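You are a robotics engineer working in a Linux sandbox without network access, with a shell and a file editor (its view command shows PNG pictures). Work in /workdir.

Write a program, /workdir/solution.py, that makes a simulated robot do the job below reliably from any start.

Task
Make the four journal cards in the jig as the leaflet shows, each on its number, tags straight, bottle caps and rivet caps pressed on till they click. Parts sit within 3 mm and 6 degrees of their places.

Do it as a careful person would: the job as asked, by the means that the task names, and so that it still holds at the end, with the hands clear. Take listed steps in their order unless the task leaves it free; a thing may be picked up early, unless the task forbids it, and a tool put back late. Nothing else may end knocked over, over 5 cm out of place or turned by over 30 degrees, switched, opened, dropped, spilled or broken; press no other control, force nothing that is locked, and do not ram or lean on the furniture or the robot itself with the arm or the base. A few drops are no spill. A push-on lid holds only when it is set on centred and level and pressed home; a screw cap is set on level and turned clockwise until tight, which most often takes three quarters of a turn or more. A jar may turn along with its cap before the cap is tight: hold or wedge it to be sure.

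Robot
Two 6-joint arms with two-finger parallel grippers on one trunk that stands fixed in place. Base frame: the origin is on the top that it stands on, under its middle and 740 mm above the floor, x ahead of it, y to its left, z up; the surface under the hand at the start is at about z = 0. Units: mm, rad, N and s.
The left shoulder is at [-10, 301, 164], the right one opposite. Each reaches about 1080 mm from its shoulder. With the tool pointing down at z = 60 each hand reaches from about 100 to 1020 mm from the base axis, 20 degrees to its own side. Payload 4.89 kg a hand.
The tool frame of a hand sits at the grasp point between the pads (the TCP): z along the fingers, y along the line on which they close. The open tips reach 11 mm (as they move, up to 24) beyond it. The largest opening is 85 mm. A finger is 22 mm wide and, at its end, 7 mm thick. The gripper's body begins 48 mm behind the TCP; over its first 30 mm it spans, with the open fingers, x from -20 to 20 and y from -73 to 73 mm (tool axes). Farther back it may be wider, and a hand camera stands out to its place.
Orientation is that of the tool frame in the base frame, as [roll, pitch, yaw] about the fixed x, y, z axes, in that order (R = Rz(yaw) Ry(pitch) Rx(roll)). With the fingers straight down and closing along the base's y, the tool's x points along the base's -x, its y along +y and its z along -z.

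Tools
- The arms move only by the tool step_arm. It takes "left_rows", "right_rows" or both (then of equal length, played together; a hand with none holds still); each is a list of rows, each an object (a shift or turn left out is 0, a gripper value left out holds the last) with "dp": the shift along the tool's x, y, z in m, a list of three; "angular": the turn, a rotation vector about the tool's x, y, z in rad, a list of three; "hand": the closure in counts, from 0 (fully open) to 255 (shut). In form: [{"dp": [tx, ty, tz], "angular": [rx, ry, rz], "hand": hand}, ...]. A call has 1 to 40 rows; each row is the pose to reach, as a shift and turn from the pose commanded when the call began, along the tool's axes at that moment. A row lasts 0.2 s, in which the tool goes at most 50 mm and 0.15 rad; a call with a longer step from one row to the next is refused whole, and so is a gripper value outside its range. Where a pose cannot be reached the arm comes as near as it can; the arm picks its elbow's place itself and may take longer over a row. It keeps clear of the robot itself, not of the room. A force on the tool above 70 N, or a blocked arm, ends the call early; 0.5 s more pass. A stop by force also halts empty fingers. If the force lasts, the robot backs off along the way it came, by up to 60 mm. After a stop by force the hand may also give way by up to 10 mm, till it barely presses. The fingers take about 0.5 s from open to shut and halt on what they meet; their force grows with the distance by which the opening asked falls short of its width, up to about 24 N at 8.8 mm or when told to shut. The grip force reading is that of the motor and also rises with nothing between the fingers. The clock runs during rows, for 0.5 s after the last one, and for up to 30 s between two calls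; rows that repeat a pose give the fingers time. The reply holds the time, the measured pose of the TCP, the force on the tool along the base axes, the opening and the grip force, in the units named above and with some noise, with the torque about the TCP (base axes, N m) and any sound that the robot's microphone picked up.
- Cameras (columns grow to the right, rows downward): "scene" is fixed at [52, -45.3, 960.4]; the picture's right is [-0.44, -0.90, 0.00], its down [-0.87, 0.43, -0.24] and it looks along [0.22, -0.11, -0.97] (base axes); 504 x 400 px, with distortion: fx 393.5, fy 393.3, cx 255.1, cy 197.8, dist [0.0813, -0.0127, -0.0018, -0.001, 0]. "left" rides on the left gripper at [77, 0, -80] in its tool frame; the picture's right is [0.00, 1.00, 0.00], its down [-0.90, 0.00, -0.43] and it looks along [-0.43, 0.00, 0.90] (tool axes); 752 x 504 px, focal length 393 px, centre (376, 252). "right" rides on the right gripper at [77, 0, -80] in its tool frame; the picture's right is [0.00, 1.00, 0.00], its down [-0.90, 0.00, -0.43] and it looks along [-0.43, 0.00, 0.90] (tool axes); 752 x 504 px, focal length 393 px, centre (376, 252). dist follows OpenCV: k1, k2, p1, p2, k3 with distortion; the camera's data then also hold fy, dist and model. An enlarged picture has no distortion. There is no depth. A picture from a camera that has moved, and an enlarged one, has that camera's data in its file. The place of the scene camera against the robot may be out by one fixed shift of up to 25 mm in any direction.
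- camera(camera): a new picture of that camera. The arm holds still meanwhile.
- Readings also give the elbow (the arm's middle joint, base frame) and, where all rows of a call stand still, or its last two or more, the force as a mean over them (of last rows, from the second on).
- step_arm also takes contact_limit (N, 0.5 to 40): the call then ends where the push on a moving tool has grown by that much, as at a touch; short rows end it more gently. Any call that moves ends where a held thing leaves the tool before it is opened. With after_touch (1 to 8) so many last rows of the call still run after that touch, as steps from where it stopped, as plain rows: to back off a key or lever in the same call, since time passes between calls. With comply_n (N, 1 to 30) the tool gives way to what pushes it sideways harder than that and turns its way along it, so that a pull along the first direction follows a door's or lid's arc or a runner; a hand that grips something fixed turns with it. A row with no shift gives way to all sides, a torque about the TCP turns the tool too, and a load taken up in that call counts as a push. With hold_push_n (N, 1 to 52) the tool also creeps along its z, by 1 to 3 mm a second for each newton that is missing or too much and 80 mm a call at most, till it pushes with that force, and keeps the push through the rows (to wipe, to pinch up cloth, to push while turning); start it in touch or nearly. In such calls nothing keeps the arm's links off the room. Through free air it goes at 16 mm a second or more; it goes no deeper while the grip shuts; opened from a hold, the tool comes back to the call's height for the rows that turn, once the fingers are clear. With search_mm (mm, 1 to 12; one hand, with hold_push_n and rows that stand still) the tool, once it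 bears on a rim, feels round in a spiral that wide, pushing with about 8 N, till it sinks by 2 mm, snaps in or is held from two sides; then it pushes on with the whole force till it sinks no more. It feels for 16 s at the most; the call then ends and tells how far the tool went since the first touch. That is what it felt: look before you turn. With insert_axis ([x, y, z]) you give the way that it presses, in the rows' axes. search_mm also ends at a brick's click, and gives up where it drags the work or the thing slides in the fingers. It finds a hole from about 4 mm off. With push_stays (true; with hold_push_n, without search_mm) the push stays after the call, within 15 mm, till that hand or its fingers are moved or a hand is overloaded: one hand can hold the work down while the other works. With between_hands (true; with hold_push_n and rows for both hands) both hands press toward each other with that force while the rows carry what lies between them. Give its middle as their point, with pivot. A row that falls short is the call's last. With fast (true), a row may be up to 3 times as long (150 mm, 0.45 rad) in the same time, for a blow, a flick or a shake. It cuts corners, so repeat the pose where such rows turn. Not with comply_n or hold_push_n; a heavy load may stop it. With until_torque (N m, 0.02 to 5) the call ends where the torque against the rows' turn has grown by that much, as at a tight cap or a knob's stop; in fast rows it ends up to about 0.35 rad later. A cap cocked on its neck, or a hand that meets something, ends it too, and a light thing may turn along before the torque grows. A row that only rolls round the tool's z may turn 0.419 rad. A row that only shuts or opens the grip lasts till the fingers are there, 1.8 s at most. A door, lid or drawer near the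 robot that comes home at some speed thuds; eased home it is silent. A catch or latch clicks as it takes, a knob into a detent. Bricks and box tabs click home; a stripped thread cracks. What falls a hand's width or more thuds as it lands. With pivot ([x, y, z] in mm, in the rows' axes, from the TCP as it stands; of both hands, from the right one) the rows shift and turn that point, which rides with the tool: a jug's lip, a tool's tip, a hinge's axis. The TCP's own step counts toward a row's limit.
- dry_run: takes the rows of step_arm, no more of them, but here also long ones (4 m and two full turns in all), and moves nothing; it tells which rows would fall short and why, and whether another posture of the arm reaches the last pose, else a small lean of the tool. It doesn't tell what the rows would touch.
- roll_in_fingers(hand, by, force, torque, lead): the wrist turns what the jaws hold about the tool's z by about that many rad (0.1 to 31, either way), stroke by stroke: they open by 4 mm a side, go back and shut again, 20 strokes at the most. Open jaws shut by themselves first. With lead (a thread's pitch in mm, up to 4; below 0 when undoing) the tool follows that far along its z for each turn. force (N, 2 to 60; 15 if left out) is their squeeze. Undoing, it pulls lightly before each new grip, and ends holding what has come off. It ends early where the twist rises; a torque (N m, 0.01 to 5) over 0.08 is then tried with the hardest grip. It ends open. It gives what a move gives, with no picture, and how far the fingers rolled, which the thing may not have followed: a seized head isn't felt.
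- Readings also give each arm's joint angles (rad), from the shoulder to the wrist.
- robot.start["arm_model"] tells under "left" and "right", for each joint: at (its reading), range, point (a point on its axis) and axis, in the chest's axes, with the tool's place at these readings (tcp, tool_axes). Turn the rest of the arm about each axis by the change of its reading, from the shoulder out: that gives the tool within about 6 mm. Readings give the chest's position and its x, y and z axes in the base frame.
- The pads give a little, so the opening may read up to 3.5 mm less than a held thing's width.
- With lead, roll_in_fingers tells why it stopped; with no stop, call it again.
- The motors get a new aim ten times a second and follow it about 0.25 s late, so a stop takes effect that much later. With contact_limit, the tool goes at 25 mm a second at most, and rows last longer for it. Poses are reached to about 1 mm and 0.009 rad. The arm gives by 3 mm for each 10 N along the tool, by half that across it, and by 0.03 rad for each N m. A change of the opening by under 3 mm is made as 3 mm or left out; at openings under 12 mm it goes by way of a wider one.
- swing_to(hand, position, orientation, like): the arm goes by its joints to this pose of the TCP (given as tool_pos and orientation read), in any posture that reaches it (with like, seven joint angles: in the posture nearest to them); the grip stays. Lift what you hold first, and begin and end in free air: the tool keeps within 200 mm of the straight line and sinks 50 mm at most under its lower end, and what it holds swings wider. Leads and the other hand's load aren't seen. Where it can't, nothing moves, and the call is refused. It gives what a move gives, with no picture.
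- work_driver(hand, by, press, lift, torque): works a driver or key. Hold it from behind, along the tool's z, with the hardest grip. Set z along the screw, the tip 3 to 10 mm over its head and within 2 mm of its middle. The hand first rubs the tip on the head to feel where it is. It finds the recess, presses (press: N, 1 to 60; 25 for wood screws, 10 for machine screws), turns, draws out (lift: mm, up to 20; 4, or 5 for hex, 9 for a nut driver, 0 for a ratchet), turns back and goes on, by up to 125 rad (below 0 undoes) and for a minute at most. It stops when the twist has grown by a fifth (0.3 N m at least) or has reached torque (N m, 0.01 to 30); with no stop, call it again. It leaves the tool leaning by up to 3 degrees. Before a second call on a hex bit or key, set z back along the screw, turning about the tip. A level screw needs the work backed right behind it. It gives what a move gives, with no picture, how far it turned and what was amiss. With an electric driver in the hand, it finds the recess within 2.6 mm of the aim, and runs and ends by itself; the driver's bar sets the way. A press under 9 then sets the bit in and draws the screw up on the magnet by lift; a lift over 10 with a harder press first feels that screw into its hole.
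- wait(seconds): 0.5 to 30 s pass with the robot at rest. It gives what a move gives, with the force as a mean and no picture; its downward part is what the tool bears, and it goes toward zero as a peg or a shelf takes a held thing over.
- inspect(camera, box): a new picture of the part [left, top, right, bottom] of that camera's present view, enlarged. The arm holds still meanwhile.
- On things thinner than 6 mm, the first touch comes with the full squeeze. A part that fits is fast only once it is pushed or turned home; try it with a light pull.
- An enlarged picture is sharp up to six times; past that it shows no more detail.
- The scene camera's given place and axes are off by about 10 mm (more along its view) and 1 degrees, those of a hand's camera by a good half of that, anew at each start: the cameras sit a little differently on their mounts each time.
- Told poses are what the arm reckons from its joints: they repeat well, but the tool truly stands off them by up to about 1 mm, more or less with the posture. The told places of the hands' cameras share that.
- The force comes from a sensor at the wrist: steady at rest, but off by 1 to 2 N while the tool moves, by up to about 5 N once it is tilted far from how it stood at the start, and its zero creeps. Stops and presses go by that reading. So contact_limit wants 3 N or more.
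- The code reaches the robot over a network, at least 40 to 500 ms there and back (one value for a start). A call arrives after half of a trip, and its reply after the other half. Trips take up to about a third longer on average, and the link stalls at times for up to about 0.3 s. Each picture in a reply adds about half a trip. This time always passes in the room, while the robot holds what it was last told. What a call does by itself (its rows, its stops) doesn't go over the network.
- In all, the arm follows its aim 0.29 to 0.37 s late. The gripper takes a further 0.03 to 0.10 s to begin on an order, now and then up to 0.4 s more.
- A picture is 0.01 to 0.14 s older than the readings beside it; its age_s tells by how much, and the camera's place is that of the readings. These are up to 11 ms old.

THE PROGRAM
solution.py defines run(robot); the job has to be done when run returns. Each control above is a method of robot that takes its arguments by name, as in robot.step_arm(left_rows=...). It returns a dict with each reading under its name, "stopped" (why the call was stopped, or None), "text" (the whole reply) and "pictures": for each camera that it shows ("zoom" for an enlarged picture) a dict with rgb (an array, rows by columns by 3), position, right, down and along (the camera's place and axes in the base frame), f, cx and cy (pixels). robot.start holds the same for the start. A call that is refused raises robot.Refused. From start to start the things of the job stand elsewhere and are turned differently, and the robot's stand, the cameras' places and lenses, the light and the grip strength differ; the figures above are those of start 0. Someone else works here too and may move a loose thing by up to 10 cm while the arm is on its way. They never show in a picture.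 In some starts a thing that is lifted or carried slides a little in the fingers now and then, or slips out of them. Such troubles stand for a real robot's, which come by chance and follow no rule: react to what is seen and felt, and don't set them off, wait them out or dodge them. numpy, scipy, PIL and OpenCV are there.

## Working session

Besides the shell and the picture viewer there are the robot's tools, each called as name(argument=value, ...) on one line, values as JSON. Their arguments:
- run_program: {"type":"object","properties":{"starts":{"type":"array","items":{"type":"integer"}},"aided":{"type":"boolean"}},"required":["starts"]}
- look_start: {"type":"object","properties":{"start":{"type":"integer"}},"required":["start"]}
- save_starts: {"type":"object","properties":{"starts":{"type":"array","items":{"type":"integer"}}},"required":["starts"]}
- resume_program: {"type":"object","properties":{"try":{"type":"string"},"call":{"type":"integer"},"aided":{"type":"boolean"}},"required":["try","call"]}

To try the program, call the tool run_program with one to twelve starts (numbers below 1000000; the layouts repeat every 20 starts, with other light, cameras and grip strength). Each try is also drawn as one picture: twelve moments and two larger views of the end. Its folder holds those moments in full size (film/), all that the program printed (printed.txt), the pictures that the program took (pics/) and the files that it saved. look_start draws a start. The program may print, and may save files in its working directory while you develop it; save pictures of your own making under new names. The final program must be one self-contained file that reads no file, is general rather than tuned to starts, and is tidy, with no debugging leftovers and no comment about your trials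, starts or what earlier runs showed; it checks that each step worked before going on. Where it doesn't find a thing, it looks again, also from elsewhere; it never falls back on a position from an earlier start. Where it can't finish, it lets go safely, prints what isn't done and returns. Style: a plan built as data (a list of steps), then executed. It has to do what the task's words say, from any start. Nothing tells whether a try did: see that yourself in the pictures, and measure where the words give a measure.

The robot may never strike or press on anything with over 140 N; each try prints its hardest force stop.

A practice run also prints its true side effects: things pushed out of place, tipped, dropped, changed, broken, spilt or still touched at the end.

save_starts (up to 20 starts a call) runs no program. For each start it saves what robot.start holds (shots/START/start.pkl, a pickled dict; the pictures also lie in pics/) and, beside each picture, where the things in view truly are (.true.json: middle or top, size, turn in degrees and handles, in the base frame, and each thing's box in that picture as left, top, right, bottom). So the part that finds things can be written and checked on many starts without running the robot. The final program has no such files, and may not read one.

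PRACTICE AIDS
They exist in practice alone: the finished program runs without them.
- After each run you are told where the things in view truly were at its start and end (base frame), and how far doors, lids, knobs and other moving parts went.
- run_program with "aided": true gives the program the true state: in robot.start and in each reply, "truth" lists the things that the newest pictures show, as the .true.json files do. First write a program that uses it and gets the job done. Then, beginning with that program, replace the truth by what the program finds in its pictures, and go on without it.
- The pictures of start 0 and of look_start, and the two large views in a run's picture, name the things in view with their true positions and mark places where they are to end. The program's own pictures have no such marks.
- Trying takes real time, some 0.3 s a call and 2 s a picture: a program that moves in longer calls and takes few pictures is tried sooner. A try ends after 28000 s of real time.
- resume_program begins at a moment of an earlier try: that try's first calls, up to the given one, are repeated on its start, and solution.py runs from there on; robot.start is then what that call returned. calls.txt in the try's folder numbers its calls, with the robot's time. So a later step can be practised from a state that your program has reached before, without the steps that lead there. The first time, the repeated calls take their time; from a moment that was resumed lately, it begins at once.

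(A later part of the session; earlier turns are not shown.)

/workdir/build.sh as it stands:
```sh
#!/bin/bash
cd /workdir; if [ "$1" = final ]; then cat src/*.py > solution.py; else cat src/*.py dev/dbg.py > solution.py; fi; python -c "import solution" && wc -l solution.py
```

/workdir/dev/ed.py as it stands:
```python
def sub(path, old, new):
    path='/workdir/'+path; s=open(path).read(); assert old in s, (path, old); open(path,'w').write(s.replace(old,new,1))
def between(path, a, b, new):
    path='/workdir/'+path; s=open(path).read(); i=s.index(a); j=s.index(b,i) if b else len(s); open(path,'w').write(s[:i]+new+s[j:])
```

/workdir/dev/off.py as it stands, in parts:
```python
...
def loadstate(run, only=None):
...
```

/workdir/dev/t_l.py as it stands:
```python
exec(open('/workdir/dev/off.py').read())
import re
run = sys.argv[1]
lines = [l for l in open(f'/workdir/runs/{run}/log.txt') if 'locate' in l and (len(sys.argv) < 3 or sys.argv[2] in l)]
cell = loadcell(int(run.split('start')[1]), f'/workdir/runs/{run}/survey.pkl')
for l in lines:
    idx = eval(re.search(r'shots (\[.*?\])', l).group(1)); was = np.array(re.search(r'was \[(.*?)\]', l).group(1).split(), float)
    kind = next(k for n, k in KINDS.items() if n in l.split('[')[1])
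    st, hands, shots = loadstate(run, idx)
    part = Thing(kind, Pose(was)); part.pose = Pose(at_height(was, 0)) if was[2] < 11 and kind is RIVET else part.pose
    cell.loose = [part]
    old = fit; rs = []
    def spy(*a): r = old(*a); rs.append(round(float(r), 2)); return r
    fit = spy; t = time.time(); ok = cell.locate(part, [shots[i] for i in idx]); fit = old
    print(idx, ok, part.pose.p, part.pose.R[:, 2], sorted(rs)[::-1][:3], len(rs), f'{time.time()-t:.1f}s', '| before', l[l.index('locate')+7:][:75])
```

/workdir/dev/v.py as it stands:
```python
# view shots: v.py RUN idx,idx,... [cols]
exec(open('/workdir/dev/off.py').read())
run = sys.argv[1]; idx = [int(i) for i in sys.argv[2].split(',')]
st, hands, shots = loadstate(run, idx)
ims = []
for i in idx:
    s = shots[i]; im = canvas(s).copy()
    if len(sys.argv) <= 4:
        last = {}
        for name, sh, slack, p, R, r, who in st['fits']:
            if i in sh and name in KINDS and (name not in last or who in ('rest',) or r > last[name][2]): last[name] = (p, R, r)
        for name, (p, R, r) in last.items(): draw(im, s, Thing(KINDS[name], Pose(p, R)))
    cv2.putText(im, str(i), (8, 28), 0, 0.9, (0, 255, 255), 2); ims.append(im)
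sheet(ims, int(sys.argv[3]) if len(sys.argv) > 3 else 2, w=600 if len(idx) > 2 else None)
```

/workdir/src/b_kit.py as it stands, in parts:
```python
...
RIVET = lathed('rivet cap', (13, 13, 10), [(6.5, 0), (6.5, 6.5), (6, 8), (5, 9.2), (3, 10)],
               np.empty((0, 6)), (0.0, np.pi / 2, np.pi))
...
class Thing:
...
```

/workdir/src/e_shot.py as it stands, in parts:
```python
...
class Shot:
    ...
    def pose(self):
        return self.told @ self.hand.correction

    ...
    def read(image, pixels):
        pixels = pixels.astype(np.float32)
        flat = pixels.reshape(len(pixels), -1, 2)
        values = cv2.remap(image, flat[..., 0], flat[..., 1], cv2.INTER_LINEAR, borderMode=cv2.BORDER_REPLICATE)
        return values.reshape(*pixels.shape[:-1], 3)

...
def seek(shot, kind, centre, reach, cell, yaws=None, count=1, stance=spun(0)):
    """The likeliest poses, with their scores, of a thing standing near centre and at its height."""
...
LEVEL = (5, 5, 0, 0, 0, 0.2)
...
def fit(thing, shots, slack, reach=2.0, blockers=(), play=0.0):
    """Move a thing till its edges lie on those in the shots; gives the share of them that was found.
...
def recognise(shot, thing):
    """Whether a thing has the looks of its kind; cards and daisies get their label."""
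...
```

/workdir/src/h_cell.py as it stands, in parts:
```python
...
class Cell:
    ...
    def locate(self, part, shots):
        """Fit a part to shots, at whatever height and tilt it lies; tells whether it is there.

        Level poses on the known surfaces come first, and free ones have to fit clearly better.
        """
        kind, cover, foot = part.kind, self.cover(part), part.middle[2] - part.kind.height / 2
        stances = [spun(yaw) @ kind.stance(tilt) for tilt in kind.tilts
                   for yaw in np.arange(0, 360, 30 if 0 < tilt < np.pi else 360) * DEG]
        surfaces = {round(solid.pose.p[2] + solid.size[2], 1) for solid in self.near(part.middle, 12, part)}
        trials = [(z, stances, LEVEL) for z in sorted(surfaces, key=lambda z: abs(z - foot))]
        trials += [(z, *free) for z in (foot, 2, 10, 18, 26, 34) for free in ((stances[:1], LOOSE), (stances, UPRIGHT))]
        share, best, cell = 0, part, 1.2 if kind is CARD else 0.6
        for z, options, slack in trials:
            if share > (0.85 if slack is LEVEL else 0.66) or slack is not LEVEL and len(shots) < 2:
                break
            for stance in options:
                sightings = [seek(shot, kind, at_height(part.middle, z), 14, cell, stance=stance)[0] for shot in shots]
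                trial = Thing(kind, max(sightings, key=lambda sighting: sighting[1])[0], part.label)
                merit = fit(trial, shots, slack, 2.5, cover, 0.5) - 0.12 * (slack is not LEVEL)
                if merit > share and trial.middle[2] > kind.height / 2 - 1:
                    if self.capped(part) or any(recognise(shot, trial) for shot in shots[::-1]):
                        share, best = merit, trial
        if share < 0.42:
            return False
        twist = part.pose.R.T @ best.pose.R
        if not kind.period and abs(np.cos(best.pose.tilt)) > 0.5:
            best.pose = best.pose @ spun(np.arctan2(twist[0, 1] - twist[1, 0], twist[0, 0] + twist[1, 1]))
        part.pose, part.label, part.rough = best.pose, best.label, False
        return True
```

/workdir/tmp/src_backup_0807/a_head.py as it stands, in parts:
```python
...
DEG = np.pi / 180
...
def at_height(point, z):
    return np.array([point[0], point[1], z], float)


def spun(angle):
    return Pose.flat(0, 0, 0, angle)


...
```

```bash
cd /workdir && cat > dev/t_m.py <<'E'
exec(open('/workdir/dev/off.py').read())
st, hands, shots = loadstate('028_start2', [133,134]); S = [shots[133], shots[134]]
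for yaw in (60, 90):
    stance = spun(yaw*DEG) @ RIVET.stance(np.pi/2)
    for s in S:
        for P, sc in seek(s, RIVET, np.array([188.7,-30.4,0]), 14, 0.6, count=2, stance=stance):
            t = Thing(RIVET, P); r = fit(t, S, LEVEL, 2.5, (), 0.5); t1 = Thing(RIVET, P); r1 = fit(t1, [s], LEVEL, 2.5)
            print(yaw, P.p, round(sc,2), '->', t.pose.p, t.pose.R[:,2], round(r,2), '| one', t1.pose.p, t1.pose.R[:,2], round(r1,2))
E
python dev/t_m.py
```

```text
60 [191.   -31.73   6.5 ] 0.42 -> [193.36 -31.68   6.5 ] [0.15 0.99 0.  ] 0.93 | one [192.61 -31.81   6.5 ] [0.17 0.99 0.  ] 0.98
60 [199.4  -22.73   6.5 ] 0.18 -> [200.13 -23.52   6.5 ] [ 0.44  0.9  -0.  ] 0.22 | one [199.91 -23.61   6.5 ] [0.44 0.9  0.  ] 0.23
60 [198.2  -31.13   6.5 ] 0.51 -> [199.57 -31.57   6.5 ] [ 0.2   0.98 -0.  ] 0.22 | one [199.46 -31.54   6.5 ] [0.23 0.97 0.  ] 0.58
60 [191.6  -31.73   6.5 ] 0.49 -> [193.36 -31.68   6.5 ] [0.15 0.99 0.  ] 0.93 | one [193.37 -31.68   6.5 ] [ 0.15  0.99 -0.  ] 0.98
90 [192.9 -31.8   6.5] 0.66 -> [193.38 -31.7    6.5 ] [0.14 0.99 0.  ] 0.91 | one [192.71 -31.84   6.5 ] [0.14 0.99 0.  ] 0.96
90 [194.1 -21.6   6.5] 0.27 -> [193.42 -21.39   6.5 ] [-0.02  1.    0.  ] 0.31 | one [193.87 -21.54   6.5 ] [ 0.08  1.   -0.  ] 0.3
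90 [200.1 -32.4   6.5] 0.68 -> [200.49 -32.2    6.5 ] [0.01 1.   0.  ] 0.43 | one [200.03 -31.51   6.5 ] [ 0.1  1.  -0. ] 0.57
90 [197.7 -21.6   6.5] 0.3 -> [197.77 -21.59   6.5 ] [0.04 1.   0.  ] 0.32 | one [197.46 -21.54   6.5 ] [0.08 1.   0.  ] 0.42
```

```bash
cd /workdir && python - <<'E'
exec(open('dev/ed.py').read())
sub('src/h_cell.py', """            for stance in options:
                sightings = [seek(shot, kind, at_height(part.middle, z), 14, cell, stance=stance)[0] for shot in shots]
                trial = Thing(kind, max(sightings, key=lambda sighting: sighting[1])[0], part.label)
""", """            for stance, shot in itertools.product(options, shots):
                (start, _), = seek(shot, kind, at_height(part.middle, z), 14, cell, stance=stance)
                trial = Thing(kind, start, part.label)
""")
sub('src/h_cell.py', "any(recognise(shot, trial) for shot in shots[::-1])", "any(recognise(one, trial) for one in shots[::-1])")
E
python dev/t_l.py 028_start2 "e rivet" | cut -c1-100 | sed -n 5,14p; ./build.sh
```

```text
[129, 130] True [ 431.15 -503.97   10.  ] [ 0.  0. -1.] [0.85, 0.84, 0.61] 28 0.7s | before True riv
[131, 132] True [ 431.25 -503.57   10.  ] [ 0. -0. -1.] [0.92, 0.92, 0.77] 28 0.7s | before True riv
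[133, 134] True [193.36 -31.68   6.5 ] [0.15 0.99 0.  ] [0.93, 0.91, 0.62] 28 0.6s | before True riv
[135, 136] True [192.89 -31.24   6.5 ] [0.16 0.99 0.  ] [0.95, 0.95, 0.95] 28 0.7s | before True riv
[137, 138] False [223.22 -31.05   0.  ] [0. 0. 1.] [0.32, 0.32, 0.31] 208 4.7s | before False rivet 
[140, 141] True [198.05 -33.15   6.5 ] [-0.06  1.    0.  ] [0.96, 0.96, 0.96] 28 0.7s | before True 
[142, 143] True [197.55 -32.08   6.5 ] [-0.05  1.    0.  ] [0.97, 0.97, 0.97] 28 0.7s | before True 
[144, 145] True [197.68 -33.13   6.5 ] [-0.04  1.   -0.  ] [0.95, 0.95, 0.95] 28 0.7s | before True 
[146, 147] True [197.62 -31.86   6.5 ] [-0.05  1.    0.  ] [0.95, 0.95, 0.95] 28 0.7s | before True 
[148, 149] True [197.81 -33.16   6.5 ] [-0.04  1.   -0.  ] [0.94, 0.94, 0.94] 28 0.7s | before True 
1975 solution.py
```

run_program(starts=[3,4,6,7,10,15,19,12,13,16], aided=true)

```text
start 3: the program ran to its end; ended at 1171 s after 614 calls; force stops 0; side effects: none; picture: runs/029_start3/film.png
truly, at the start (base frame, mm): number eight card middle [279.0, 137.0, 23.0], turned -87.0 degrees; yellow daisy middle [316.0, -337.0, 19.0], turned -90.0 degrees; wish tag middle [347.0, 129.0, 19.0], turned -87.0 degrees; number five card middle [193.0, 133.0, 23.0], turned -87.0 degrees; white daisy middle [452.0, -337.0, 19.0], turned -90.0 degrees; wish tag middle [351.0, 39.0, 19.0], turned -87.0 degrees; number three card middle [284.0, 25.0, 23.0], turned -87.0 degrees; orange daisy middle [248.0, -337.0, 19.0], turned -90.0 degrees; wish tag middle [397.0, 131.0, 19.0], turned -87.0 degrees; number nine card middle [198.0, 21.0, 23.0], turned -87.0 degrees; pink daisy middle [384.0, -337.0, 19.0], turned -90.0 degrees; wish tag middle [401.0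, 41.0, 19.0], turned -87.0 degrees; navy bottle cap middle [248.0, -403.0, 19.0], turned -90.0 degrees; brass rivet cap middle [493.0, -183.0, 5.0], turned 70.0 degrees; navy bottle cap middle [316.0, -403.0, 19.0], turned -90.0 degrees; brass rivet cap middle [490.0, -282.0, 5.0], turned -145.0 degrees
truly, at the end (base frame, mm): number eight card middle [381.0, -104.0, 26.0], turned -90.0 degrees; yellow daisy middle [382.0, -84.0, 25.0], turned -91.0 degrees; wish tag middle [274.0, -127.0, 25.0], turned -90.0 degrees; number five card middle [381.0, -215.0, 26.0], turned -90.0 degrees; white daisy middle [381.0, -195.0, 25.0], turned -90.0 degrees; wish tag middle [365.0, -128.0, 25.0], turned -92.0 degrees; number three card middle [289.0, -104.0, 26.0], turned -90.0 degrees; orange daisy middle [289.0, -84.0, 25.0], turned -91.0 degrees; wish tag middle [397.0, 131.0, 19.0], turned -87.0 degrees; number nine card middle [228.0, -125.0, 13.0], turned -93.0 degrees; pink daisy middle [384.0, -337.0, 19.0], turned -90.0 degrees; wish tag middle [367.0, -238.0, 25.0], turned -88.0 degrees; navy bottle cap middle [289.0, -84.0, 30.0], turned -91.0 degrees; brass rivet cap middle [366.0, -115.0, 31.0], turned -20.0 degrees; navy bottle cap middle [381.0, -195.0, 30.0], turned -77.0 degrees; brass rivet cap middle [366.0, -226.0, 31.0], turned 123.0 degrees
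Not done: card 9 (a card cannot be found).
Not done: daisy on card 9 (the card under it is missing).
Not done: bottle cap on card 9 (the card under it is missing).
Not done: tag on card 9 (the card under it is missing).
Not done: rivet cap on card 9 (the card under it is missing).
troubles 9 real 778

start 4: the program ran to its end; ended at 1426 s after 803 calls; force stops 0; side effects: none; picture: runs/029_start4/film.png
truly, at the start (base frame, mm): number eight card middle [289.0, 141.0, 23.0], turned -85.0 degrees; yellow daisy middle [281.0, -353.0, 19.0], turned -94.0 degrees; wish tag middle [358.0, 136.0, 19.0], turned -85.0 degrees; number five card middle [204.0, 134.0, 23.0], turned -85.0 degrees; white daisy middle [416.0, -362.0, 19.0], turned -94.0 degrees; wish tag middle [366.0, 46.0, 19.0], turned -85.0 degrees; number three card middle [299.0, 30.0, 23.0], turned -85.0 degrees; orange daisy middle [213.0, -348.0, 19.0], turned -94.0 degrees; wish tag middle [408.0, 140.0, 19.0], turned -85.0 degrees; number nine card middle [214.0, 22.0, 23.0], turned -85.0 degrees; pink daisy middle [348.0, -357.0, 19.0], turned -94.0 degrees; wish tag middle [416.0, 51.0, 19.0], turned -85.0 degrees; navy bottle cap middle [208.0, -414.0, 19.0], turned -94.0 degrees; brass rivet cap middle [528.0, -446.0, 5.0], turned 47.0 degrees; navy bottle cap middle [276.0, -419.0, 19.0], turned -94.0 degrees; brass rivet cap middle [457.0, -121.0, 5.0], turned -88.0 degrees
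truly, at the end (base frame, mm): number eight card middle [381.0, -105.0, 26.0], turned -90.0 degrees; yellow daisy middle [380.0, -85.0, 25.0], turned -91.0 degrees; wish tag middle [274.0, -127.0, 25.0], turned -89.0 degrees; number five card middle [381.0, -214.0, 26.0], turned -90.0 degrees; white daisy middle [382.0, -194.0, 25.0], turned -91.0 degrees; wish tag middle [365.0, -127.0, 25.0], turned -90.0 degrees; number three card middle [289.0, -104.0, 26.0], turned -90.0 degrees; orange daisy middle [289.0, -84.0, 25.0], turned -61.0 degrees; wish tag middle [275.0, -238.0, 25.0], turned -89.0 degrees; number nine card middle [290.0, -215.0, 26.0], turned -90.0 degrees; pink daisy middle [290.0, -195.0, 25.0], turned -92.0 degrees; wish tag middle [366.0, -237.0, 25.0], turned -89.0 degrees; navy bottle cap middle [290.0, -195.0, 30.0], turned -91.0 degrees; brass rivet cap middle [275.0, -226.0, 31.0], turned -62.0 degrees; navy bottle cap middle [289.0, -84.0, 30.0], turned -88.0 degrees; brass rivet cap middle [366.0, -116.0, 31.0], turned -179.0 degrees
All four cards are made.
troubles 18 real 990

start 6: the program ran to its end; ended at 1110 s after 597 calls; force stops 0; side effects: none; picture: runs/029_start6/film.png
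truly, at the start (base frame, mm): number eight card middle [222.0, 143.0, 23.0], turned -90.0 degrees; yellow daisy middle [241.0, -340.0, 19.0], turned -86.0 degrees; wish tag middle [290.0, 133.0, 19.0], turned -90.0 degrees; number five card middle [136.0, 143.0, 23.0], turned -90.0 degrees; white daisy middle [377.0, -330.0, 19.0], turned -86.0 degrees; wish tag middle [290.0, 43.0, 19.0], turned -90.0 degrees; number three card middle [223.0, 31.0, 23.0], turned -90.0 degrees; orange daisy middle [173.0, -345.0, 19.0], turned -86.0 degrees; wish tag middle [340.0, 133.0, 19.0], turned -90.0 degrees; number nine card middle [137.0, 31.0, 23.0], turned -90.0 degrees; pink daisy middle [309.0, -335.0, 19.0], turned -86.0 degrees; wish tag middle [340.0, 43.0, 19.0], turned -90.0 degrees; navy bottle cap middle [178.0, -411.0, 19.0], turned -86.0 degrees; brass rivet cap middle [206.0, -250.0, 5.0], turned -172.0 degrees; navy bottle cap middle [246.0, -406.0, 19.0], turned -86.0 degrees; brass rivet cap middle [473.0, -190.0, 5.0], turned -113.0 degrees
truly, at the end (base frame, mm): number eight card middle [381.0, -105.0, 26.0], turned -90.0 degrees; yellow daisy middle [381.0, -84.0, 25.0], turned -91.0 degrees; wish tag middle [274.0, -127.0, 25.0], turned -89.0 degrees; number five card middle [382.0, -215.0, 26.0], turned -90.0 degrees; white daisy middle [382.0, -195.0, 25.0], turned -90.0 degrees; wish tag middle [366.0, -238.0, 25.0], turned -91.0 degrees; number three card middle [289.0, -104.0, 26.0], turned -90.0 degrees; orange daisy middle [289.0, -84.0, 25.0], turned -92.0 degrees; wish tag middle [275.0, -238.0, 25.0], turned -89.0 degrees; number nine card middle [290.0, -215.0, 26.0], turned -90.0 degrees; pink daisy middle [290.0, -195.0, 25.0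], turned -90.0 degrees; wish tag middle [367.0, -127.0, 25.0], turned -90.0 degrees; navy bottle cap middle [290.0, -195.0, 30.0], turned -91.0 degrees; brass rivet cap middle [367.0, -226.0, 31.0], turned 100.0 degrees; navy bottle cap middle [289.0, -84.0, 30.0], turned -89.0 degrees; brass rivet cap middle [366.0, -116.0, 31.0], turned 155.0 degrees
All four cards are made.
troubles 2 real 688

start 7: the program ran to its end; ended at 1229 s after 652 calls; force stops 0; side effects: none; picture: runs/029_start7/film.png
truly, at the start (base frame, mm): number eight card middle [347.0, 150.0, 23.0], turned -94.0 degrees; yellow daisy middle [325.0, -324.0, 19.0], turned -92.0 degrees; wish tag middle [415.0, 135.0, 19.0], turned -94.0 degrees; number five card middle [262.0, 156.0, 23.0], turned -94.0 degrees; white daisy middle [461.0, -329.0, 19.0], turned -92.0 degrees; wish tag middle [409.0, 45.0, 19.0], turned -94.0 degrees; number three card middle [340.0, 38.0, 23.0], turned -94.0 degrees; orange daisy middle [257.0, -322.0, 19.0], turned -92.0 degrees; wish tag middle [464.0, 131.0, 19.0], turned -94.0 degrees; number nine card middle [254.0, 44.0, 23.0], turned -94.0 degrees; pink daisy middle [393.0, -327.0, 19.0], turned -92.0 degrees; wish tag middle [458.0, 41.0, 19.0], turned -94.0 degrees; navy bottle cap middle [255.0, -388.0, 19.0], turned -92.0 degrees; brass rivet cap middle [163.0, -195.0, 5.0], turned -20.0 degrees; navy bottle cap middle [323.0, -390.0, 19.0], turned -92.0 degrees; brass rivet cap middle [445.0, -525.0, 5.0], turned 75.0 degrees
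truly, at the end (base frame, mm): number eight card middle [381.0, -105.0, 26.0], turned -90.0 degrees; yellow daisy middle [382.0, -85.0, 25.0], turned -90.0 degrees; wish tag middle [274.0, -128.0, 25.0], turned -92.0 degrees; number five card middle [382.0, -215.0, 26.0], turned -90.0 degrees; white daisy middle [382.0, -195.0, 25.0], turned -90.0 degrees; wish tag middle [367.0, -128.0, 25.0], turned -90.0 degrees; number three card middle [289.0, -104.0, 26.0], turned -90.0 degrees; orange daisy middle [289.0, -84.0, 25.0], turned -90.0 degrees; wish tag middle [273.0, -238.0, 25.0], turned -91.0 degrees; number nine card middle [289.0, -214.0, 26.0], turned -90.0 degrees; pink daisy middle [289.0, -194.0, 25.0], turned -90.0 degrees; wish tag middle [366.0, -238.0, 25.0], turned -90.0 degrees; navy bottle cap middle [289.0, -84.0, 30.0], turned -91.0 degrees; brass rivet cap middle [366.0, -116.0, 31.0], turned -111.0 degrees; navy bottle cap middle [382.0, -195.0, 30.0], turned -90.0 degrees; brass rivet cap middle [274.0, -225.0, 31.0], turned -139.0 degrees
Not done: tag on card 5 (a tag cannot be found).
troubles 4 real 846

start 10: the program ran to its end; ended at 1300 s after 615 calls; force stops 0; side effects: none; picture: runs/029_start10/film.png
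truly, at the start (base frame, mm): number eight card middle [337.0, -139.0, 23.0], turned -91.0 degrees; yellow daisy middle [316.0, -637.0, 19.0], turned -90.0 degrees; wish tag middle [405.0, -152.0, 19.0], turned -91.0 degrees; number five card middle [251.0, -138.0, 23.0], turned -91.0 degrees; white daisy middle [452.0, -637.0, 19.0], turned -90.0 degrees; wish tag middle [403.0, -242.0, 19.0], turned -91.0 degrees; number three card middle [334.0, -251.0, 23.0], turned -91.0 degrees; orange daisy middle [248.0, -637.0, 19.0], turned -90.0 degrees; wish tag middle [455.0, -153.0, 19.0], turned -91.0 degrees; number nine card middle [249.0, -250.0, 23.0], turned -91.0 degrees; pink daisy middle [384.0, -637.0, 19.0], turned -90.0 degrees; wish tag middle [453.0, -243.0, 19.0], turned -91.0 degrees; navy bottle cap middle [248.0, -703.0, 19.0], turned -90.0 degrees; brass rivet cap middle [495.0, -532.0, 5.0], turned 148.0 degrees; navy bottle cap middle [316.0, -703.0, 19.0], turned -90.0 degrees; brass rivet cap middle [423.0, -769.0, 14.0], turned 41.0 degrees
truly, at the end (base frame, mm): number eight card middle [382.0, -404.0, 26.0], turned -90.0 degrees; yellow daisy middle [382.0, -384.0, 25.0], turned -89.0 degrees; wish tag middle [274.0, -428.0, 25.0], turned -90.0 degrees; number five card middle [381.0, -514.0, 26.0], turned -90.0 degrees; white daisy middle [382.0, -494.0, 25.0], turned -90.0 degrees; wish tag middle [367.0, -427.0, 25.0], turned -90.0 degrees; number three card middle [290.0, -404.0, 26.0], turned -90.0 degrees; orange daisy middle [290.0, -385.0, 25.0], turned -90.0 degrees; wish tag middle [274.0, -538.0, 25.0], turned -91.0 degrees; number nine card middle [289.0, -514.0, 26.0], turned -90.0 degrees; pink daisy middle [290.0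, -494.0, 25.0], turned -89.0 degrees; wish tag middle [366.0, -537.0, 25.0], turned -91.0 degrees; navy bottle cap middle [290.0, -384.0, 30.0], turned -89.0 degrees; brass rivet cap middle [367.0, -415.0, 31.0], turned 54.0 degrees; navy bottle cap middle [381.0, -494.0, 30.0], turned -89.0 degrees; brass rivet cap middle [366.0, -525.0, 31.0], turned -71.0 degrees
All four cards are made.
troubles 3 real 750

start 15: the program crashed; ended at 1207 s after 876 calls; force stops 0; side effects: none; picture: runs/029_start15/film.png
truly, at the start (base frame, mm): number eight card middle [350.0, 156.0, 23.0], turned -91.0 degrees; yellow daisy middle [301.0, -323.0, 19.0], turned -92.0 degrees; wish tag middle [418.0, 144.0, 19.0], turned -91.0 degrees; number five card middle [264.0, 157.0, 23.0], turned -91.0 degrees; white daisy middle [437.0, -329.0, 19.0], turned -92.0 degrees; wish tag middle [416.0, 54.0, 19.0], turned -91.0 degrees; number three card middle [348.0, 44.0, 23.0], turned -91.0 degrees; orange daisy middle [233.0, -321.0, 19.0], turned -92.0 degrees; wish tag middle [468.0, 143.0, 19.0], turned -91.0 degrees; number nine card middle [262.0, 45.0, 23.0], turned -91.0 degrees; pink daisy middle [369.0, -326.0, 19.0], turned -92.0 degrees; wish tag middle [466.0, 53.0, 19.0], turned -91.0 degrees; navy bottle cap middle [231.0, -387.0, 19.0], turned -92.0 degrees; brass rivet cap middle [612.0, -435.0, 5.0], turned 159.0 degrees; navy bottle cap middle [299.0, -389.0, 19.0], turned -92.0 degrees; brass rivet cap middle [226.0, -210.0, 5.0], turned 42.0 degrees
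truly, at the end (base frame, mm): number eight card middle [382.0, -105.0, 26.0], turned -90.0 degrees; yellow daisy middle [382.0, -84.0, 25.0], turned -89.0 degrees; wish tag middle [274.0, -128.0, 25.0], turned -90.0 degrees; number five card middle [381.0, -215.0, 26.0], turned -90.0 degrees; white daisy middle [381.0, -195.0, 25.0], turned -89.0 degrees; wish tag middle [367.0, -127.0, 25.0], turned -91.0 degrees; number three card middle [289.0, -104.0, 26.0], turned -90.0 degrees; orange daisy middle [289.0, -85.0, 25.0], turned -90.0 degrees; wish tag middle [274.0, -237.0, 25.0], turned -92.0 degrees; number nine card middle [290.0, -214.0, 26.0], turned -90.0 degrees; pink daisy middle [289.0, -195.0, 25.0], turned -89.0 degrees; wish tag middle [366.0, -238.0, 25.0], turned -89.0 degrees; navy bottle cap middle [290.0, -194.0, 30.0], turned -91.0 degrees; brass rivet cap middle [612.0, -435.0, 5.0], turned 159.0 degrees; navy bottle cap middle [289.0, -84.0, 30.0], turned -88.0 degrees; brass rivet cap middle [367.0, -116.0, 31.0], turned -49.0 degrees
Not done: card 8 (the left arm did not get to its pose (out of reach)).
Not done: card 5 (the left arm did not get to its pose (out of reach)).
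Not done: card 3 (the left arm did not get to its pose (out of reach)).
Not done: card 9 (the left arm did not get to its pose (out of reach)).
Not done: tag on card 8 (the left arm did not get to its pose (out of reach)).
Not done: tag on card 5 (the left arm did not get to its pose (out of reach)).
Not done: tag on card 3 (the left arm did not get to its pose (out of reach)).
Not done: tag on card 9 (the left arm did not get to its pose (out of reach)).
Not done: rivet cap on card 3 (the left arm did not get to its pose (out of reach)).
Not done: rivet cap on card 9 (the left arm did not get to its pose (out of reach)).
troubles 347 real 796
Traceback (most recent call last):
  File "solution.py", line 1969, in run
    s = c.look(mid, np.array([90, 110]), 330); c.park(c.active)
  File "solution.py", line 1163, in look
    self.travel(hand, pose, OPEN)
    ~~~~~~~~~~~^^^^^^^^^^^^^^^^^^
  File "solution.py", line 1139, in travel
    self.fly(hand, goal, gap)
    ~~~~~~~~^^^^^^^^^^^^^^^^^
  File "solution.py", line 1124, in fly
    hand.rise()
    ~~~~~~~~~^^
  File "solution.py", line 816, in rise
    self.follow(line(self.aim, start, 5) + line(start, hovering(start), 14))
    ~~~~~~~~~~~^^^^^^^^^^^^^^^^^^^^^^^^^^^^^^^^^^^^^^^^^^^^^^^^^^^^^^^^^^^^^
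  File "solution.py", line 789, in follow
    raise Trouble(f'the {self.side} arm did not get to its pose ({stop or "out of reach"})')
<run_path>.Trouble: the left arm did not get to its pose (out of reach)

start 19: the program ran to its end; ended at 2256 s after 1094 calls; force stops 0; side effects: none; picture: runs/029_start19/film.png
truly, at the start (base frame, mm): number eight card middle [338.0, 146.0, 23.0], turned -93.0 degrees; yellow daisy middle [322.0, -346.0, 19.0], turned -91.0 degrees; wish tag middle [406.0, 132.0, 19.0], turned -93.0 degrees; number five card middle [252.0, 150.0, 23.0], turned -93.0 degrees; white daisy middle [458.0, -348.0, 19.0], turned -91.0 degrees; wish tag middle [402.0, 42.0, 19.0], turned -93.0 degrees; number three card middle [333.0, 35.0, 23.0], turned -93.0 degrees; orange daisy middle [254.0, -345.0, 19.0], turned -91.0 degrees; wish tag middle [456.0, 130.0, 19.0], turned -93.0 degrees; number nine card middle [247.0, 38.0, 23.0], turned -93.0 degrees; pink daisy middle [390.0, -347.0, 19.0], turned -91.0 degrees; wish tag middle [452.0, 40.0, 19.0], turned -93.0 degrees; navy bottle cap middle [253.0, -411.0, 19.0], turned -91.0 degrees; brass rivet cap middle [147.0, -124.0, 5.0], turned -132.0 degrees; navy bottle cap middle [321.0, -412.0, 19.0], turned -91.0 degrees; brass rivet cap middle [478.0, -476.0, 14.0], turned -137.0 degrees
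truly, at the end (base frame, mm): number eight card middle [382.0, -104.0, 26.0], turned -90.0 degrees; yellow daisy middle [381.0, -84.0, 25.0], turned -90.0 degrees; wish tag middle [274.0, -127.0, 25.0], turned -90.0 degrees; number five card middle [382.0, -215.0, 26.0], turned -90.0 degrees; white daisy middle [382.0, -195.0, 25.0], turned -88.0 degrees; wish tag middle [367.0, -127.0, 25.0], turned -89.0 degrees; number three card middle [289.0, -104.0, 26.0], turned -90.0 degrees; orange daisy middle [290.0, -84.0, 25.0], turned -91.0 degrees; wish tag middle [274.0, -237.0, 25.0], turned -90.0 degrees; number nine card middle [289.0, -214.0, 26.0], turned -90.0 degrees; pink daisy middle [288.0, -194.0, 25.0], turned -89.0 degrees; wish tag middle [366.0, -238.0, 25.0], turned -90.0 degrees; navy bottle cap middle [289.0, -84.0, 30.0], turned -89.0 degrees; brass rivet cap middle [367.0, -115.0, 31.0], turned 137.0 degrees; navy bottle cap middle [382.0, -195.0, 30.0], turned -90.0 degrees; brass rivet cap middle [274.0, -225.0, 31.0], turned -89.0 degrees
Not done: rivet cap on card 5 (it could not be brought into a good hold).
troubles 0 real 1690

start 12: the program ran to its end; ended at 1032 s after 584 calls; force stops 0; side effects: none; picture: runs/029_start12/film.png
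truly, at the start (base frame, mm): number eight card middle [371.0, 137.0, 23.0], turned -90.0 degrees; yellow daisy middle [296.0, -358.0, 19.0], turned -87.0 degrees; wish tag middle [439.0, 126.0, 19.0], turned -90.0 degrees; number five card middle [285.0, 137.0, 23.0], turned -90.0 degrees; white daisy middle [432.0, -351.0, 19.0], turned -87.0 degrees; wish tag middle [439.0, 36.0, 19.0], turned -90.0 degrees; number three card middle [371.0, 25.0, 23.0], turned -90.0 degrees; orange daisy middle [228.0, -361.0, 19.0], turned -87.0 degrees; wish tag middle [489.0, 126.0, 19.0], turned -90.0 degrees; number nine card middle [285.0, 25.0, 23.0], turned -90.0 degrees; pink daisy middle [364.0, -354.0, 19.0], turned -87.0 degrees; wish tag middle [489.0, 36.0, 19.0], turned -90.0 degrees; navy bottle cap middle [231.0, -427.0, 19.0], turned -87.0 degrees; navy bottle cap middle [299.0, -424.0, 19.0], turned -87.0 degrees; brass rivet cap middle [593.0, -434.0, 5.0], turned 72.0 degrees; navy bottle cap middle [367.0, -420.0, 19.0], turned -87.0 degrees
truly, at the end (base frame, mm): number eight card middle [381.0, -105.0, 26.0], turned -90.0 degrees; yellow daisy middle [382.0, -85.0, 25.0], turned -91.0 degrees; wish tag middle [275.0, -128.0, 25.0], turned -90.0 degrees; number five card middle [382.0, -214.0, 26.0], turned -90.0 degrees; white daisy middle [381.0, -194.0, 25.0], turned -91.0 degrees; wish tag middle [367.0, -128.0, 25.0], turned -90.0 degrees; number three card middle [290.0, -105.0, 26.0], turned -90.0 degrees; orange daisy middle [290.0, -85.0, 25.0], turned -91.0 degrees; wish tag middle [274.0, -237.0, 25.0], turned -91.0 degrees; number nine card middle [289.0, -214.0, 26.0], turned -90.0 degrees; pink daisy middle [288.0, -194.0, 25.0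], turned -90.0 degrees; wish tag middle [367.0, -238.0, 25.0], turned -90.0 degrees; navy bottle cap middle [289.0, -194.0, 30.0], turned -90.0 degrees; brass rivet cap middle [367.0, -225.0, 31.0], turned -97.0 degrees; navy bottle cap middle [290.0, -85.0, 30.0], turned -87.0 degrees; brass rivet cap middle [274.0, -225.0, 31.0], turned 103.0 degrees
All four cards are made.
troubles 1 real 648

start 13: the program ran to its end; ended at 1348 s after 686 calls; force stops 0; side effects: none; picture: runs/029_start13/film.png
truly, at the start (base frame, mm): number eight card middle [343.0, -154.0, 23.0], turned -96.0 degrees; yellow daisy middle [276.0, -631.0, 19.0], turned -89.0 degrees; wish tag middle [410.0, -172.0, 19.0], turned -96.0 degrees; number five card middle [257.0, -145.0, 23.0], turned -96.0 degrees; white daisy middle [412.0, -627.0, 19.0], turned -89.0 degrees; wish tag middle [400.0, -261.0, 19.0], turned -96.0 degrees; number three card middle [332.0, -265.0, 23.0], turned -96.0 degrees; orange daisy middle [209.0, -632.0, 19.0], turned -89.0 degrees; wish tag middle [459.0, -177.0, 19.0], turned -96.0 degrees; number nine card middle [246.0, -256.0, 23.0], turned -96.0 degrees; pink daisy middle [344.0, -629.0, 19.0], turned -89.0 degrees; wish tag middle [450.0, -266.0, 19.0], turned -96.0 degrees; navy bottle cap middle [210.0, -698.0, 19.0], turned -89.0 degrees; brass rivet cap middle [411.0, -801.0, 5.0], turned -41.0 degrees; navy bottle cap middle [278.0, -697.0, 19.0], turned -89.0 degrees; brass rivet cap middle [318.0, -747.0, 14.0], turned 31.0 degrees
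truly, at the end (base frame, mm): number eight card middle [381.0, -405.0, 26.0], turned -90.0 degrees; yellow daisy middle [381.0, -384.0, 25.0], turned -90.0 degrees; wish tag middle [274.0, -428.0, 25.0], turned -91.0 degrees; number five card middle [381.0, -514.0, 26.0], turned -90.0 degrees; white daisy middle [382.0, -494.0, 25.0], turned -92.0 degrees; wish tag middle [366.0, -428.0, 25.0], turned -89.0 degrees; number three card middle [289.0, -405.0, 26.0], turned -90.0 degrees; orange daisy middle [290.0, -385.0, 25.0], turned -30.0 degrees; wish tag middle [274.0, -538.0, 25.0], turned -91.0 degrees; number nine card middle [289.0, -514.0, 26.0], turned -90.0 degrees; pink daisy middle [289.0, -494.0, 25.0], turned -91.0 degrees; wish tag middle [366.0, -536.0, 25.0], turned -90.0 degrees; navy bottle cap middle [289.0, -494.0, 30.0], turned -73.0 degrees; brass rivet cap middle [366.0, -525.0, 31.0], turned -132.0 degrees; navy bottle cap middle [289.0, -385.0, 30.0], turned -90.0 degrees; brass rivet cap middle [366.0, -416.0, 31.0], turned -56.0 degrees
All four cards are made.
troubles 5 real 821

start 16: the program ran to its end; ended at 1224 s after 620 calls; force stops 0; side effects: none; picture: runs/029_start16/film.png
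truly, at the start (base frame, mm): number eight card middle [355.0, 161.0, 23.0], turned -93.0 degrees; yellow daisy middle [280.0, -354.0, 19.0], turned -81.0 degrees; wish tag middle [422.0, 146.0, 19.0], turned -93.0 degrees; number five card middle [269.0, 165.0, 23.0], turned -93.0 degrees; white daisy middle [415.0, -333.0, 19.0], turned -81.0 degrees; wish tag middle [417.0, 56.0, 19.0], turned -93.0 degrees; number three card middle [349.0, 49.0, 23.0], turned -93.0 degrees; orange daisy middle [213.0, -364.0, 19.0], turned -81.0 degrees; wish tag middle [472.0, 144.0, 19.0], turned -93.0 degrees; number nine card middle [263.0, 54.0, 23.0], turned -93.0 degrees; pink daisy middle [347.0, -343.0, 19.0], turned -81.0 degrees; wish tag middle [467.0, 54.0, 19.0], turned -93.0 degrees; navy bottle cap middle [223.0, -429.0, 19.0], turned -81.0 degrees; brass rivet cap middle [169.0, -149.0, 5.0], turned -61.0 degrees; navy bottle cap middle [290.0, -419.0, 19.0], turned -81.0 degrees; brass rivet cap middle [492.0, -325.0, 5.0], turned 111.0 degrees
truly, at the end (base frame, mm): number eight card middle [381.0, -104.0, 26.0], turned -90.0 degrees; yellow daisy middle [381.0, -84.0, 25.0], turned -91.0 degrees; wish tag middle [275.0, -127.0, 25.0], turned -90.0 degrees; number five card middle [381.0, -214.0, 26.0], turned -90.0 degrees; white daisy middle [381.0, -194.0, 25.0], turned -89.0 degrees; wish tag middle [367.0, -127.0, 25.0], turned -90.0 degrees; number three card middle [289.0, -104.0, 26.0], turned -90.0 degrees; orange daisy middle [289.0, -84.0, 25.0], turned -89.0 degrees; wish tag middle [274.0, -237.0, 25.0], turned -92.0 degrees; number nine card middle [289.0, -214.0, 26.0], turned -90.0 degrees; pink daisy middle [290.0, -194.0, 25.0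], turned -91.0 degrees; wish tag middle [366.0, -238.0, 25.0], turned -90.0 degrees; navy bottle cap middle [289.0, -194.0, 30.0], turned -90.0 degrees; brass rivet cap middle [274.0, -115.0, 31.0], turned -150.0 degrees; navy bottle cap middle [289.0, -84.0, 30.0], turned -91.0 degrees; brass rivet cap middle [274.0, -225.0, 31.0], turned 20.0 degrees
All four cards are made.
troubles 2 real 710
```

```bash
cd /workdir && cat > dev/tr.sh <<'E'
#!/bin/bash
# tr.sh RUN [before] [after] [max]
grep -v "pinched" /workdir/runs/$1/log.txt | sed 's/  */ /g; s/TRUE [a-z ]*/T/; s/rivet cap/rivet/; s/shares/sh/' | grep -B${2:-4} -A${3:-2} "TROUBLE" | cut -c1-200 | head -${4:-60}
E
chmod +x dev/tr.sh; dev/tr.sh 029_start3 6 3 70
```

```text
[126 235s] seated True [ 0.35 -0.39 0. ] yaw -0.0 tilt 0.0 share 0.94 shot 40 T[289.0, -105.0, 26.0] yaw -90.0 tilt 0
[126 235s] == card 9 
[126 235s] choose left cost -0.9 lean 0 cam down yaw 93 depth -3.5 direct [197.47 22.34 17. ] cpu 0.0
[130 239s] locate True card 9 [197.34 22.65 17. ] yaw -87.3 tilt 0.0 was [197.47 22.34 17. ] sh [0.89, 0.89] 2 shots [41, 42] T[198.0, 21.0, 23.0] yaw -87.0 tilt 0
[132 243s] feel 4 False settled [-0.14 0.15 0.22] 1 end [-0.24 0.25 0.12] z 33.3 F [-0.9 0. 0.1]
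[135 249s] STOP stopped in row 8 (left hand): the held thing left the tool; the commanded pose is now the measured one
[135 249s] !! TROUBLE Dropped the card 9 is not in the fingers | gap 51.2 at [ 253.7 -156.7 97.3]
[135 249s] !! TROUBLE Dropped the card 9 is not in the fingers | gap 51.2 at [ 253.7 -156.7 97.3]
[135 249s] !! TROUBLE Dropped the card 9 is not in the fingers | gap 51.2 at [ 253.7 -156.7 97.3]
[135 249s] !! TROUBLE Dropped the card 9 is not in the fingers | gap 51.2 at [ 253.7 -156.7 97.3]
[138 254s] search found card 9 [ 232.22 -123.61 22. ] yaw -97.5 tilt 0.0 T[234.0, -125.0, 18.0] yaw -98.0 tilt 28 shot 43
[142 264s] locate False card 9 [ 232.22 -123.61 22. ] yaw -97.5 tilt 0.0 was [ 232.22 -123.61 22. ] sh [0.37, 0.37, 0.36] 30 shots [44, 45] T[234.0, -125.0, 18.0] yaw -98.0 tilt 28
[142 264s] !! TROUBLE Trouble the card 9 is not where it was | gap 85.1 at [ 264.7 -124.5 170.3]
[193 385s] !! TROUBLE Missing a card cannot be found | gap 85.1 at [ 563. -316.2 309.2]
[193 385s] == FAILED card 9 a card cannot be found
[193 385s] == daisy on card 8 
[193 385s] choose left cost 0.1 lean 0 cam down yaw 105 depth -2.6 direct [ 316.1 -335.49 17. ] cpu 0.1
--
[279 520s] feel 20 True settled [ 0.2 -0.33 -0.33] 1 end [ 0.6 -0.13 12.57] z 57.6 F [-0.8 0.5 2.9]
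[280 521s] == bottle cap on card 5 
[280 521s] choose left cost -0.9 lean 0 cam up yaw 30 depth -1.8 direct [ 316.23 -401.41 15. ] cpu 0.1
[284 526s] locate True bottle cap [ 316.7 -402.19 15. ] yaw -90.0 tilt 0.0 was [ 316.23 -401.41 15. ] sh [0.83, 0.83, 0.33] 6 shots [90, 91] T[316.0, -403.0, 19.0] yaw -90.0 tilt 0
[286 531s] feel 4 False settled [-0.1 0.19 -0.79] 1 end [-0.2 -0.21 -0.99] z 35.8 F [-0.9 0.1 0.4]
[292 539s] base card 5 [ 381.7 -212.66 20. ] yaw -89.8 tilt 0.0 moved [ 0.7 -0.36 0. ] share 0.63 shots [92, 93]
[292 539s] !! TROUBLE Trouble the bottle cap sits askew in the fingers | gap 28.4 at [ 380.6 -192.6 80.9]
[292 539s] landing [ 316.23 -401.41 15. ] yaw -120.3 tilt 0.0
[295 553s] feel 4.5 True settled [-0.43 -0.04 -0.82] 1 end [-0.43 -0.34 6.08] z 34.1 F [-1. -0.1 0.9]
[297 557s] == card 5 review
--
[545 1001s] == tag on card 5 review
[549 1008s] locate True tag [ 367.77 -238.14 23.7 ] yaw -88.3 tilt 0.0 was [ 367.08 -236.34 23. ] sh [0.79, 0.79, 0.47] 14 shots [154, 155] T[367.0, -238.0, 25.0] yaw -88.0 tilt 0
[549 1008s] seated True [0.66 0.69 0.34] yaw 1.6 tilt 0.9 share 0.27 shot 155 T[367.0, -238.0, 25.0] yaw -88.0 tilt 0
[549 1008s] == card 3 review
[553 1020s] locate True card 3 [ 290.46 -103.59 20. ] yaw -90.1 tilt 0.0 was [ 290.03 -103.57 20. ] sh [0.9, 0.9] 2 shots [156, 157] T[289.0, -104.0, 26.0] yaw -90.0 tilt 0
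[553 1020s] seated False [0.93 1.86 0. ] yaw -0.1 tilt 0.0 share 0.9 shot 157 T[289.0, -104.0, 26.0] yaw -90.0 tilt 0
[553 1020s] !! TROUBLE Trouble the card 3 did not settle in its place | gap 85.1 at [ 322.6 -103.9 166.7]
[553 1020s] seated False [0.93 1.86 0. ] yaw -0.1 tilt 0.0 share 0.9 shot 157 T[289.0, -104.0, 26.0] yaw -90.0 tilt 0
[553 1020s] choose right cost 1.3 lean 0 cam down yaw -90 depth -3.5 direct [ 290.46 -103.59 20. ] cpu 0.1
[557 1027s] locate True card 3 [ 289.9 -103.35 20. ] yaw -90.0 tilt 0.0 was [ 290.46 -103.59 20. ] sh [0.78, 0.78, 0.61] 12 shots [158, 159] T[289.0, -104.0, 26.0] yaw -90.0 tilt 0
[557 1027s] seated True [0.69 1.29 0. ] yaw -0.1 tilt 0.0 share 0.41 shot 159 T[289.0, -104.0, 26.0] yaw -90.0 tilt 0
[557 1027s] == tag on card 3 review
[561 1040s] locate True tag [ 275.37 -126.76 23. ] yaw -89.7 tilt 0.0 was [ 273.34 -126.28 23. ] sh [0.94, 0.36] 2 shots [160, 161] T[274.0, -127.0, 25.0] yaw -90.0 tilt 0
[561 1040s] seated True [0.42 0.49 0. ] yaw 0.3 tilt 0.0 share 0.36 shot 161 T[274.0, -127.0, 25.0] yaw -90.0 tilt 0
[561 1040s] == card 9 review
[610 1160s] !! TROUBLE Missing a card cannot be found | gap 85.1 at [524.8 -4.6 307.9]
[610 1160s] == FAILED card 9 a card cannot be found
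[610 1160s] == tag on card 9 review
[610 1160s] == FAILED tag on card 9 the card under it is missing
```

```bash
cd /workdir && for k in 4 6 7 10 12 13 16; do echo "#### $k"; grep "TROUBLE\|STOP" runs/029_start$k/log.txt | cut -c1-130 | uniq; done; python dev/v.py 029_start3 43,44,45,93 2
```

```text
#### 4
[252 411s]    STOP stopped in row 5 (left hand): the held thing left the tool; the commanded pose is now the measured one
[252 411s] !! TROUBLE Dropped the bottle cap is not in the fingers | gap 24.8 at [ 398.2 -339.5   97.3]
[316 514s] !! TROUBLE Trouble the bottle cap sits askew in the fingers | gap 29.2 at [ 288.1 -193.4   81.2]
[325 542s] !! TROUBLE Trouble the card 9 did not settle in its place | gap 85.2 at [ 321.2 -213.1  167.2]
[337 560s] !! TROUBLE Trouble the pocket 9 cannot be made out | gap 56.0 at [ 288.6 -215.3   81.9]
[533 870s] !! TROUBLE Trouble the left arm does not reach down there | gap 20.8 at [ 182.4 -480.2   48.4]
[544 890s] !! TROUBLE Trouble the left arm does not reach down there | gap 20.8 at [ 181.8 -479.7   48.2]
[551 914s] !! TROUBLE Trouble the left arm does not reach down there | gap 20.8 at [ 182.4 -480.    47.8]
[558 938s] !! TROUBLE Trouble the left arm does not reach down there | gap 20.8 at [ 182.2 -480.1   48.3]
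[566 958s] !! TROUBLE Trouble the left arm does not reach down there | gap 20.8 at [ 185.9 -474.7   45.8]
[573 983s] !! TROUBLE Trouble the left arm does not reach down there | gap 20.8 at [ 185.1 -475.4   46.4]
[580 1002s] !! TROUBLE Trouble the left arm does not reach down there | gap 20.8 at [ 182.  -480.    47.8]
[681 1214s] !! TROUBLE Trouble the card 8 did not settle in its place | gap 85.2 at [ 413.3 -103.   167.3]
[693 1231s] !! TROUBLE Trouble the pocket 8 cannot be made out | gap 56.0 at [ 381.1 -106.    81.9]
[732 1293s] !! TROUBLE Trouble the card 5 did not settle in its place | gap 84.8 at [ 348.9 -214.   168. ]
[766 1352s] !! TROUBLE Trouble the card 3 did not settle in its place | gap 85.2 at [ 256.8 -103.9  168.3]
#### 6
[525 951s] !! TROUBLE Trouble the card 8 did not settle in its place | gap 84.9 at [ 413.6 -103.3  167.4]
[537 971s] !! TROUBLE Trouble the pocket 8 cannot be made out | gap 55.9 at [ 381.7 -106.1   81.4]
#### 7
[525 878s] !! TROUBLE Trouble the rivet cap is not where it was | gap 85.0 at [ 387.4 -435.5  137.6]
[569 979s] !! TROUBLE Trouble the tag did not settle in its place | gap 85.0 at [ 398.  -237.9  169.9]
[577 1004s] !! TROUBLE Trouble the tag is not where it was | gap 0.0 at [ 387.8 -249.8   81.4]
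[632 1156s] !! TROUBLE Missing a tag cannot be found | gap 85.0 at [551.7 110.9 332.3]
#### 10
[294 587s] !! TROUBLE Trouble the bottle cap sits askew in the fingers | gap 29.3 at [ 289.6 -384.1   81.4]
[550 1135s] !! TROUBLE Trouble the right arm has no free way | gap 21.1 at [ 638.5 -729.4  192.2]
[599 1256s] !! TROUBLE Trouble the tag did not settle in its place | gap 85.3 at [ 305.5 -426.9  170.9]
#### 12
[236 411s] !! TROUBLE Trouble the bottle cap sits askew in the fingers | gap 29.7 at [379.  -83.1  81.9]
#### 13
[265 496s] !! TROUBLE Trouble the bottle cap sits askew in the fingers | gap 28.3 at [ 381.1 -493.9   80.7]
[298 561s] !! TROUBLE Trouble the bottle cap sits askew in the fingers | gap 28.0 at [ 381.  -493.7   82.2]
[347 657s] !! TROUBLE Trouble the bottle cap sits askew in the fingers | gap 29.1 at [ 288.6 -384.4   80.9]
[479 911s] !! TROUBLE Trouble the tag sits askew in the fingers | gap 17.9 at [ 274.5 -536.1   81.6]
[516 996s] !! TROUBLE Trouble the tag did not settle in its place | gap 85.1 at [ 306.7 -538.7  170.2]
#### 16
[284 560s] !! TROUBLE Trouble the bottle cap sits askew in the fingers | gap 29.0 at [289.8 -83.7  81.2]
[595 1155s] !! TROUBLE Trouble the tag did not settle in its place | gap 85.0 at [ 360.3 -236.7  173.3]
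```

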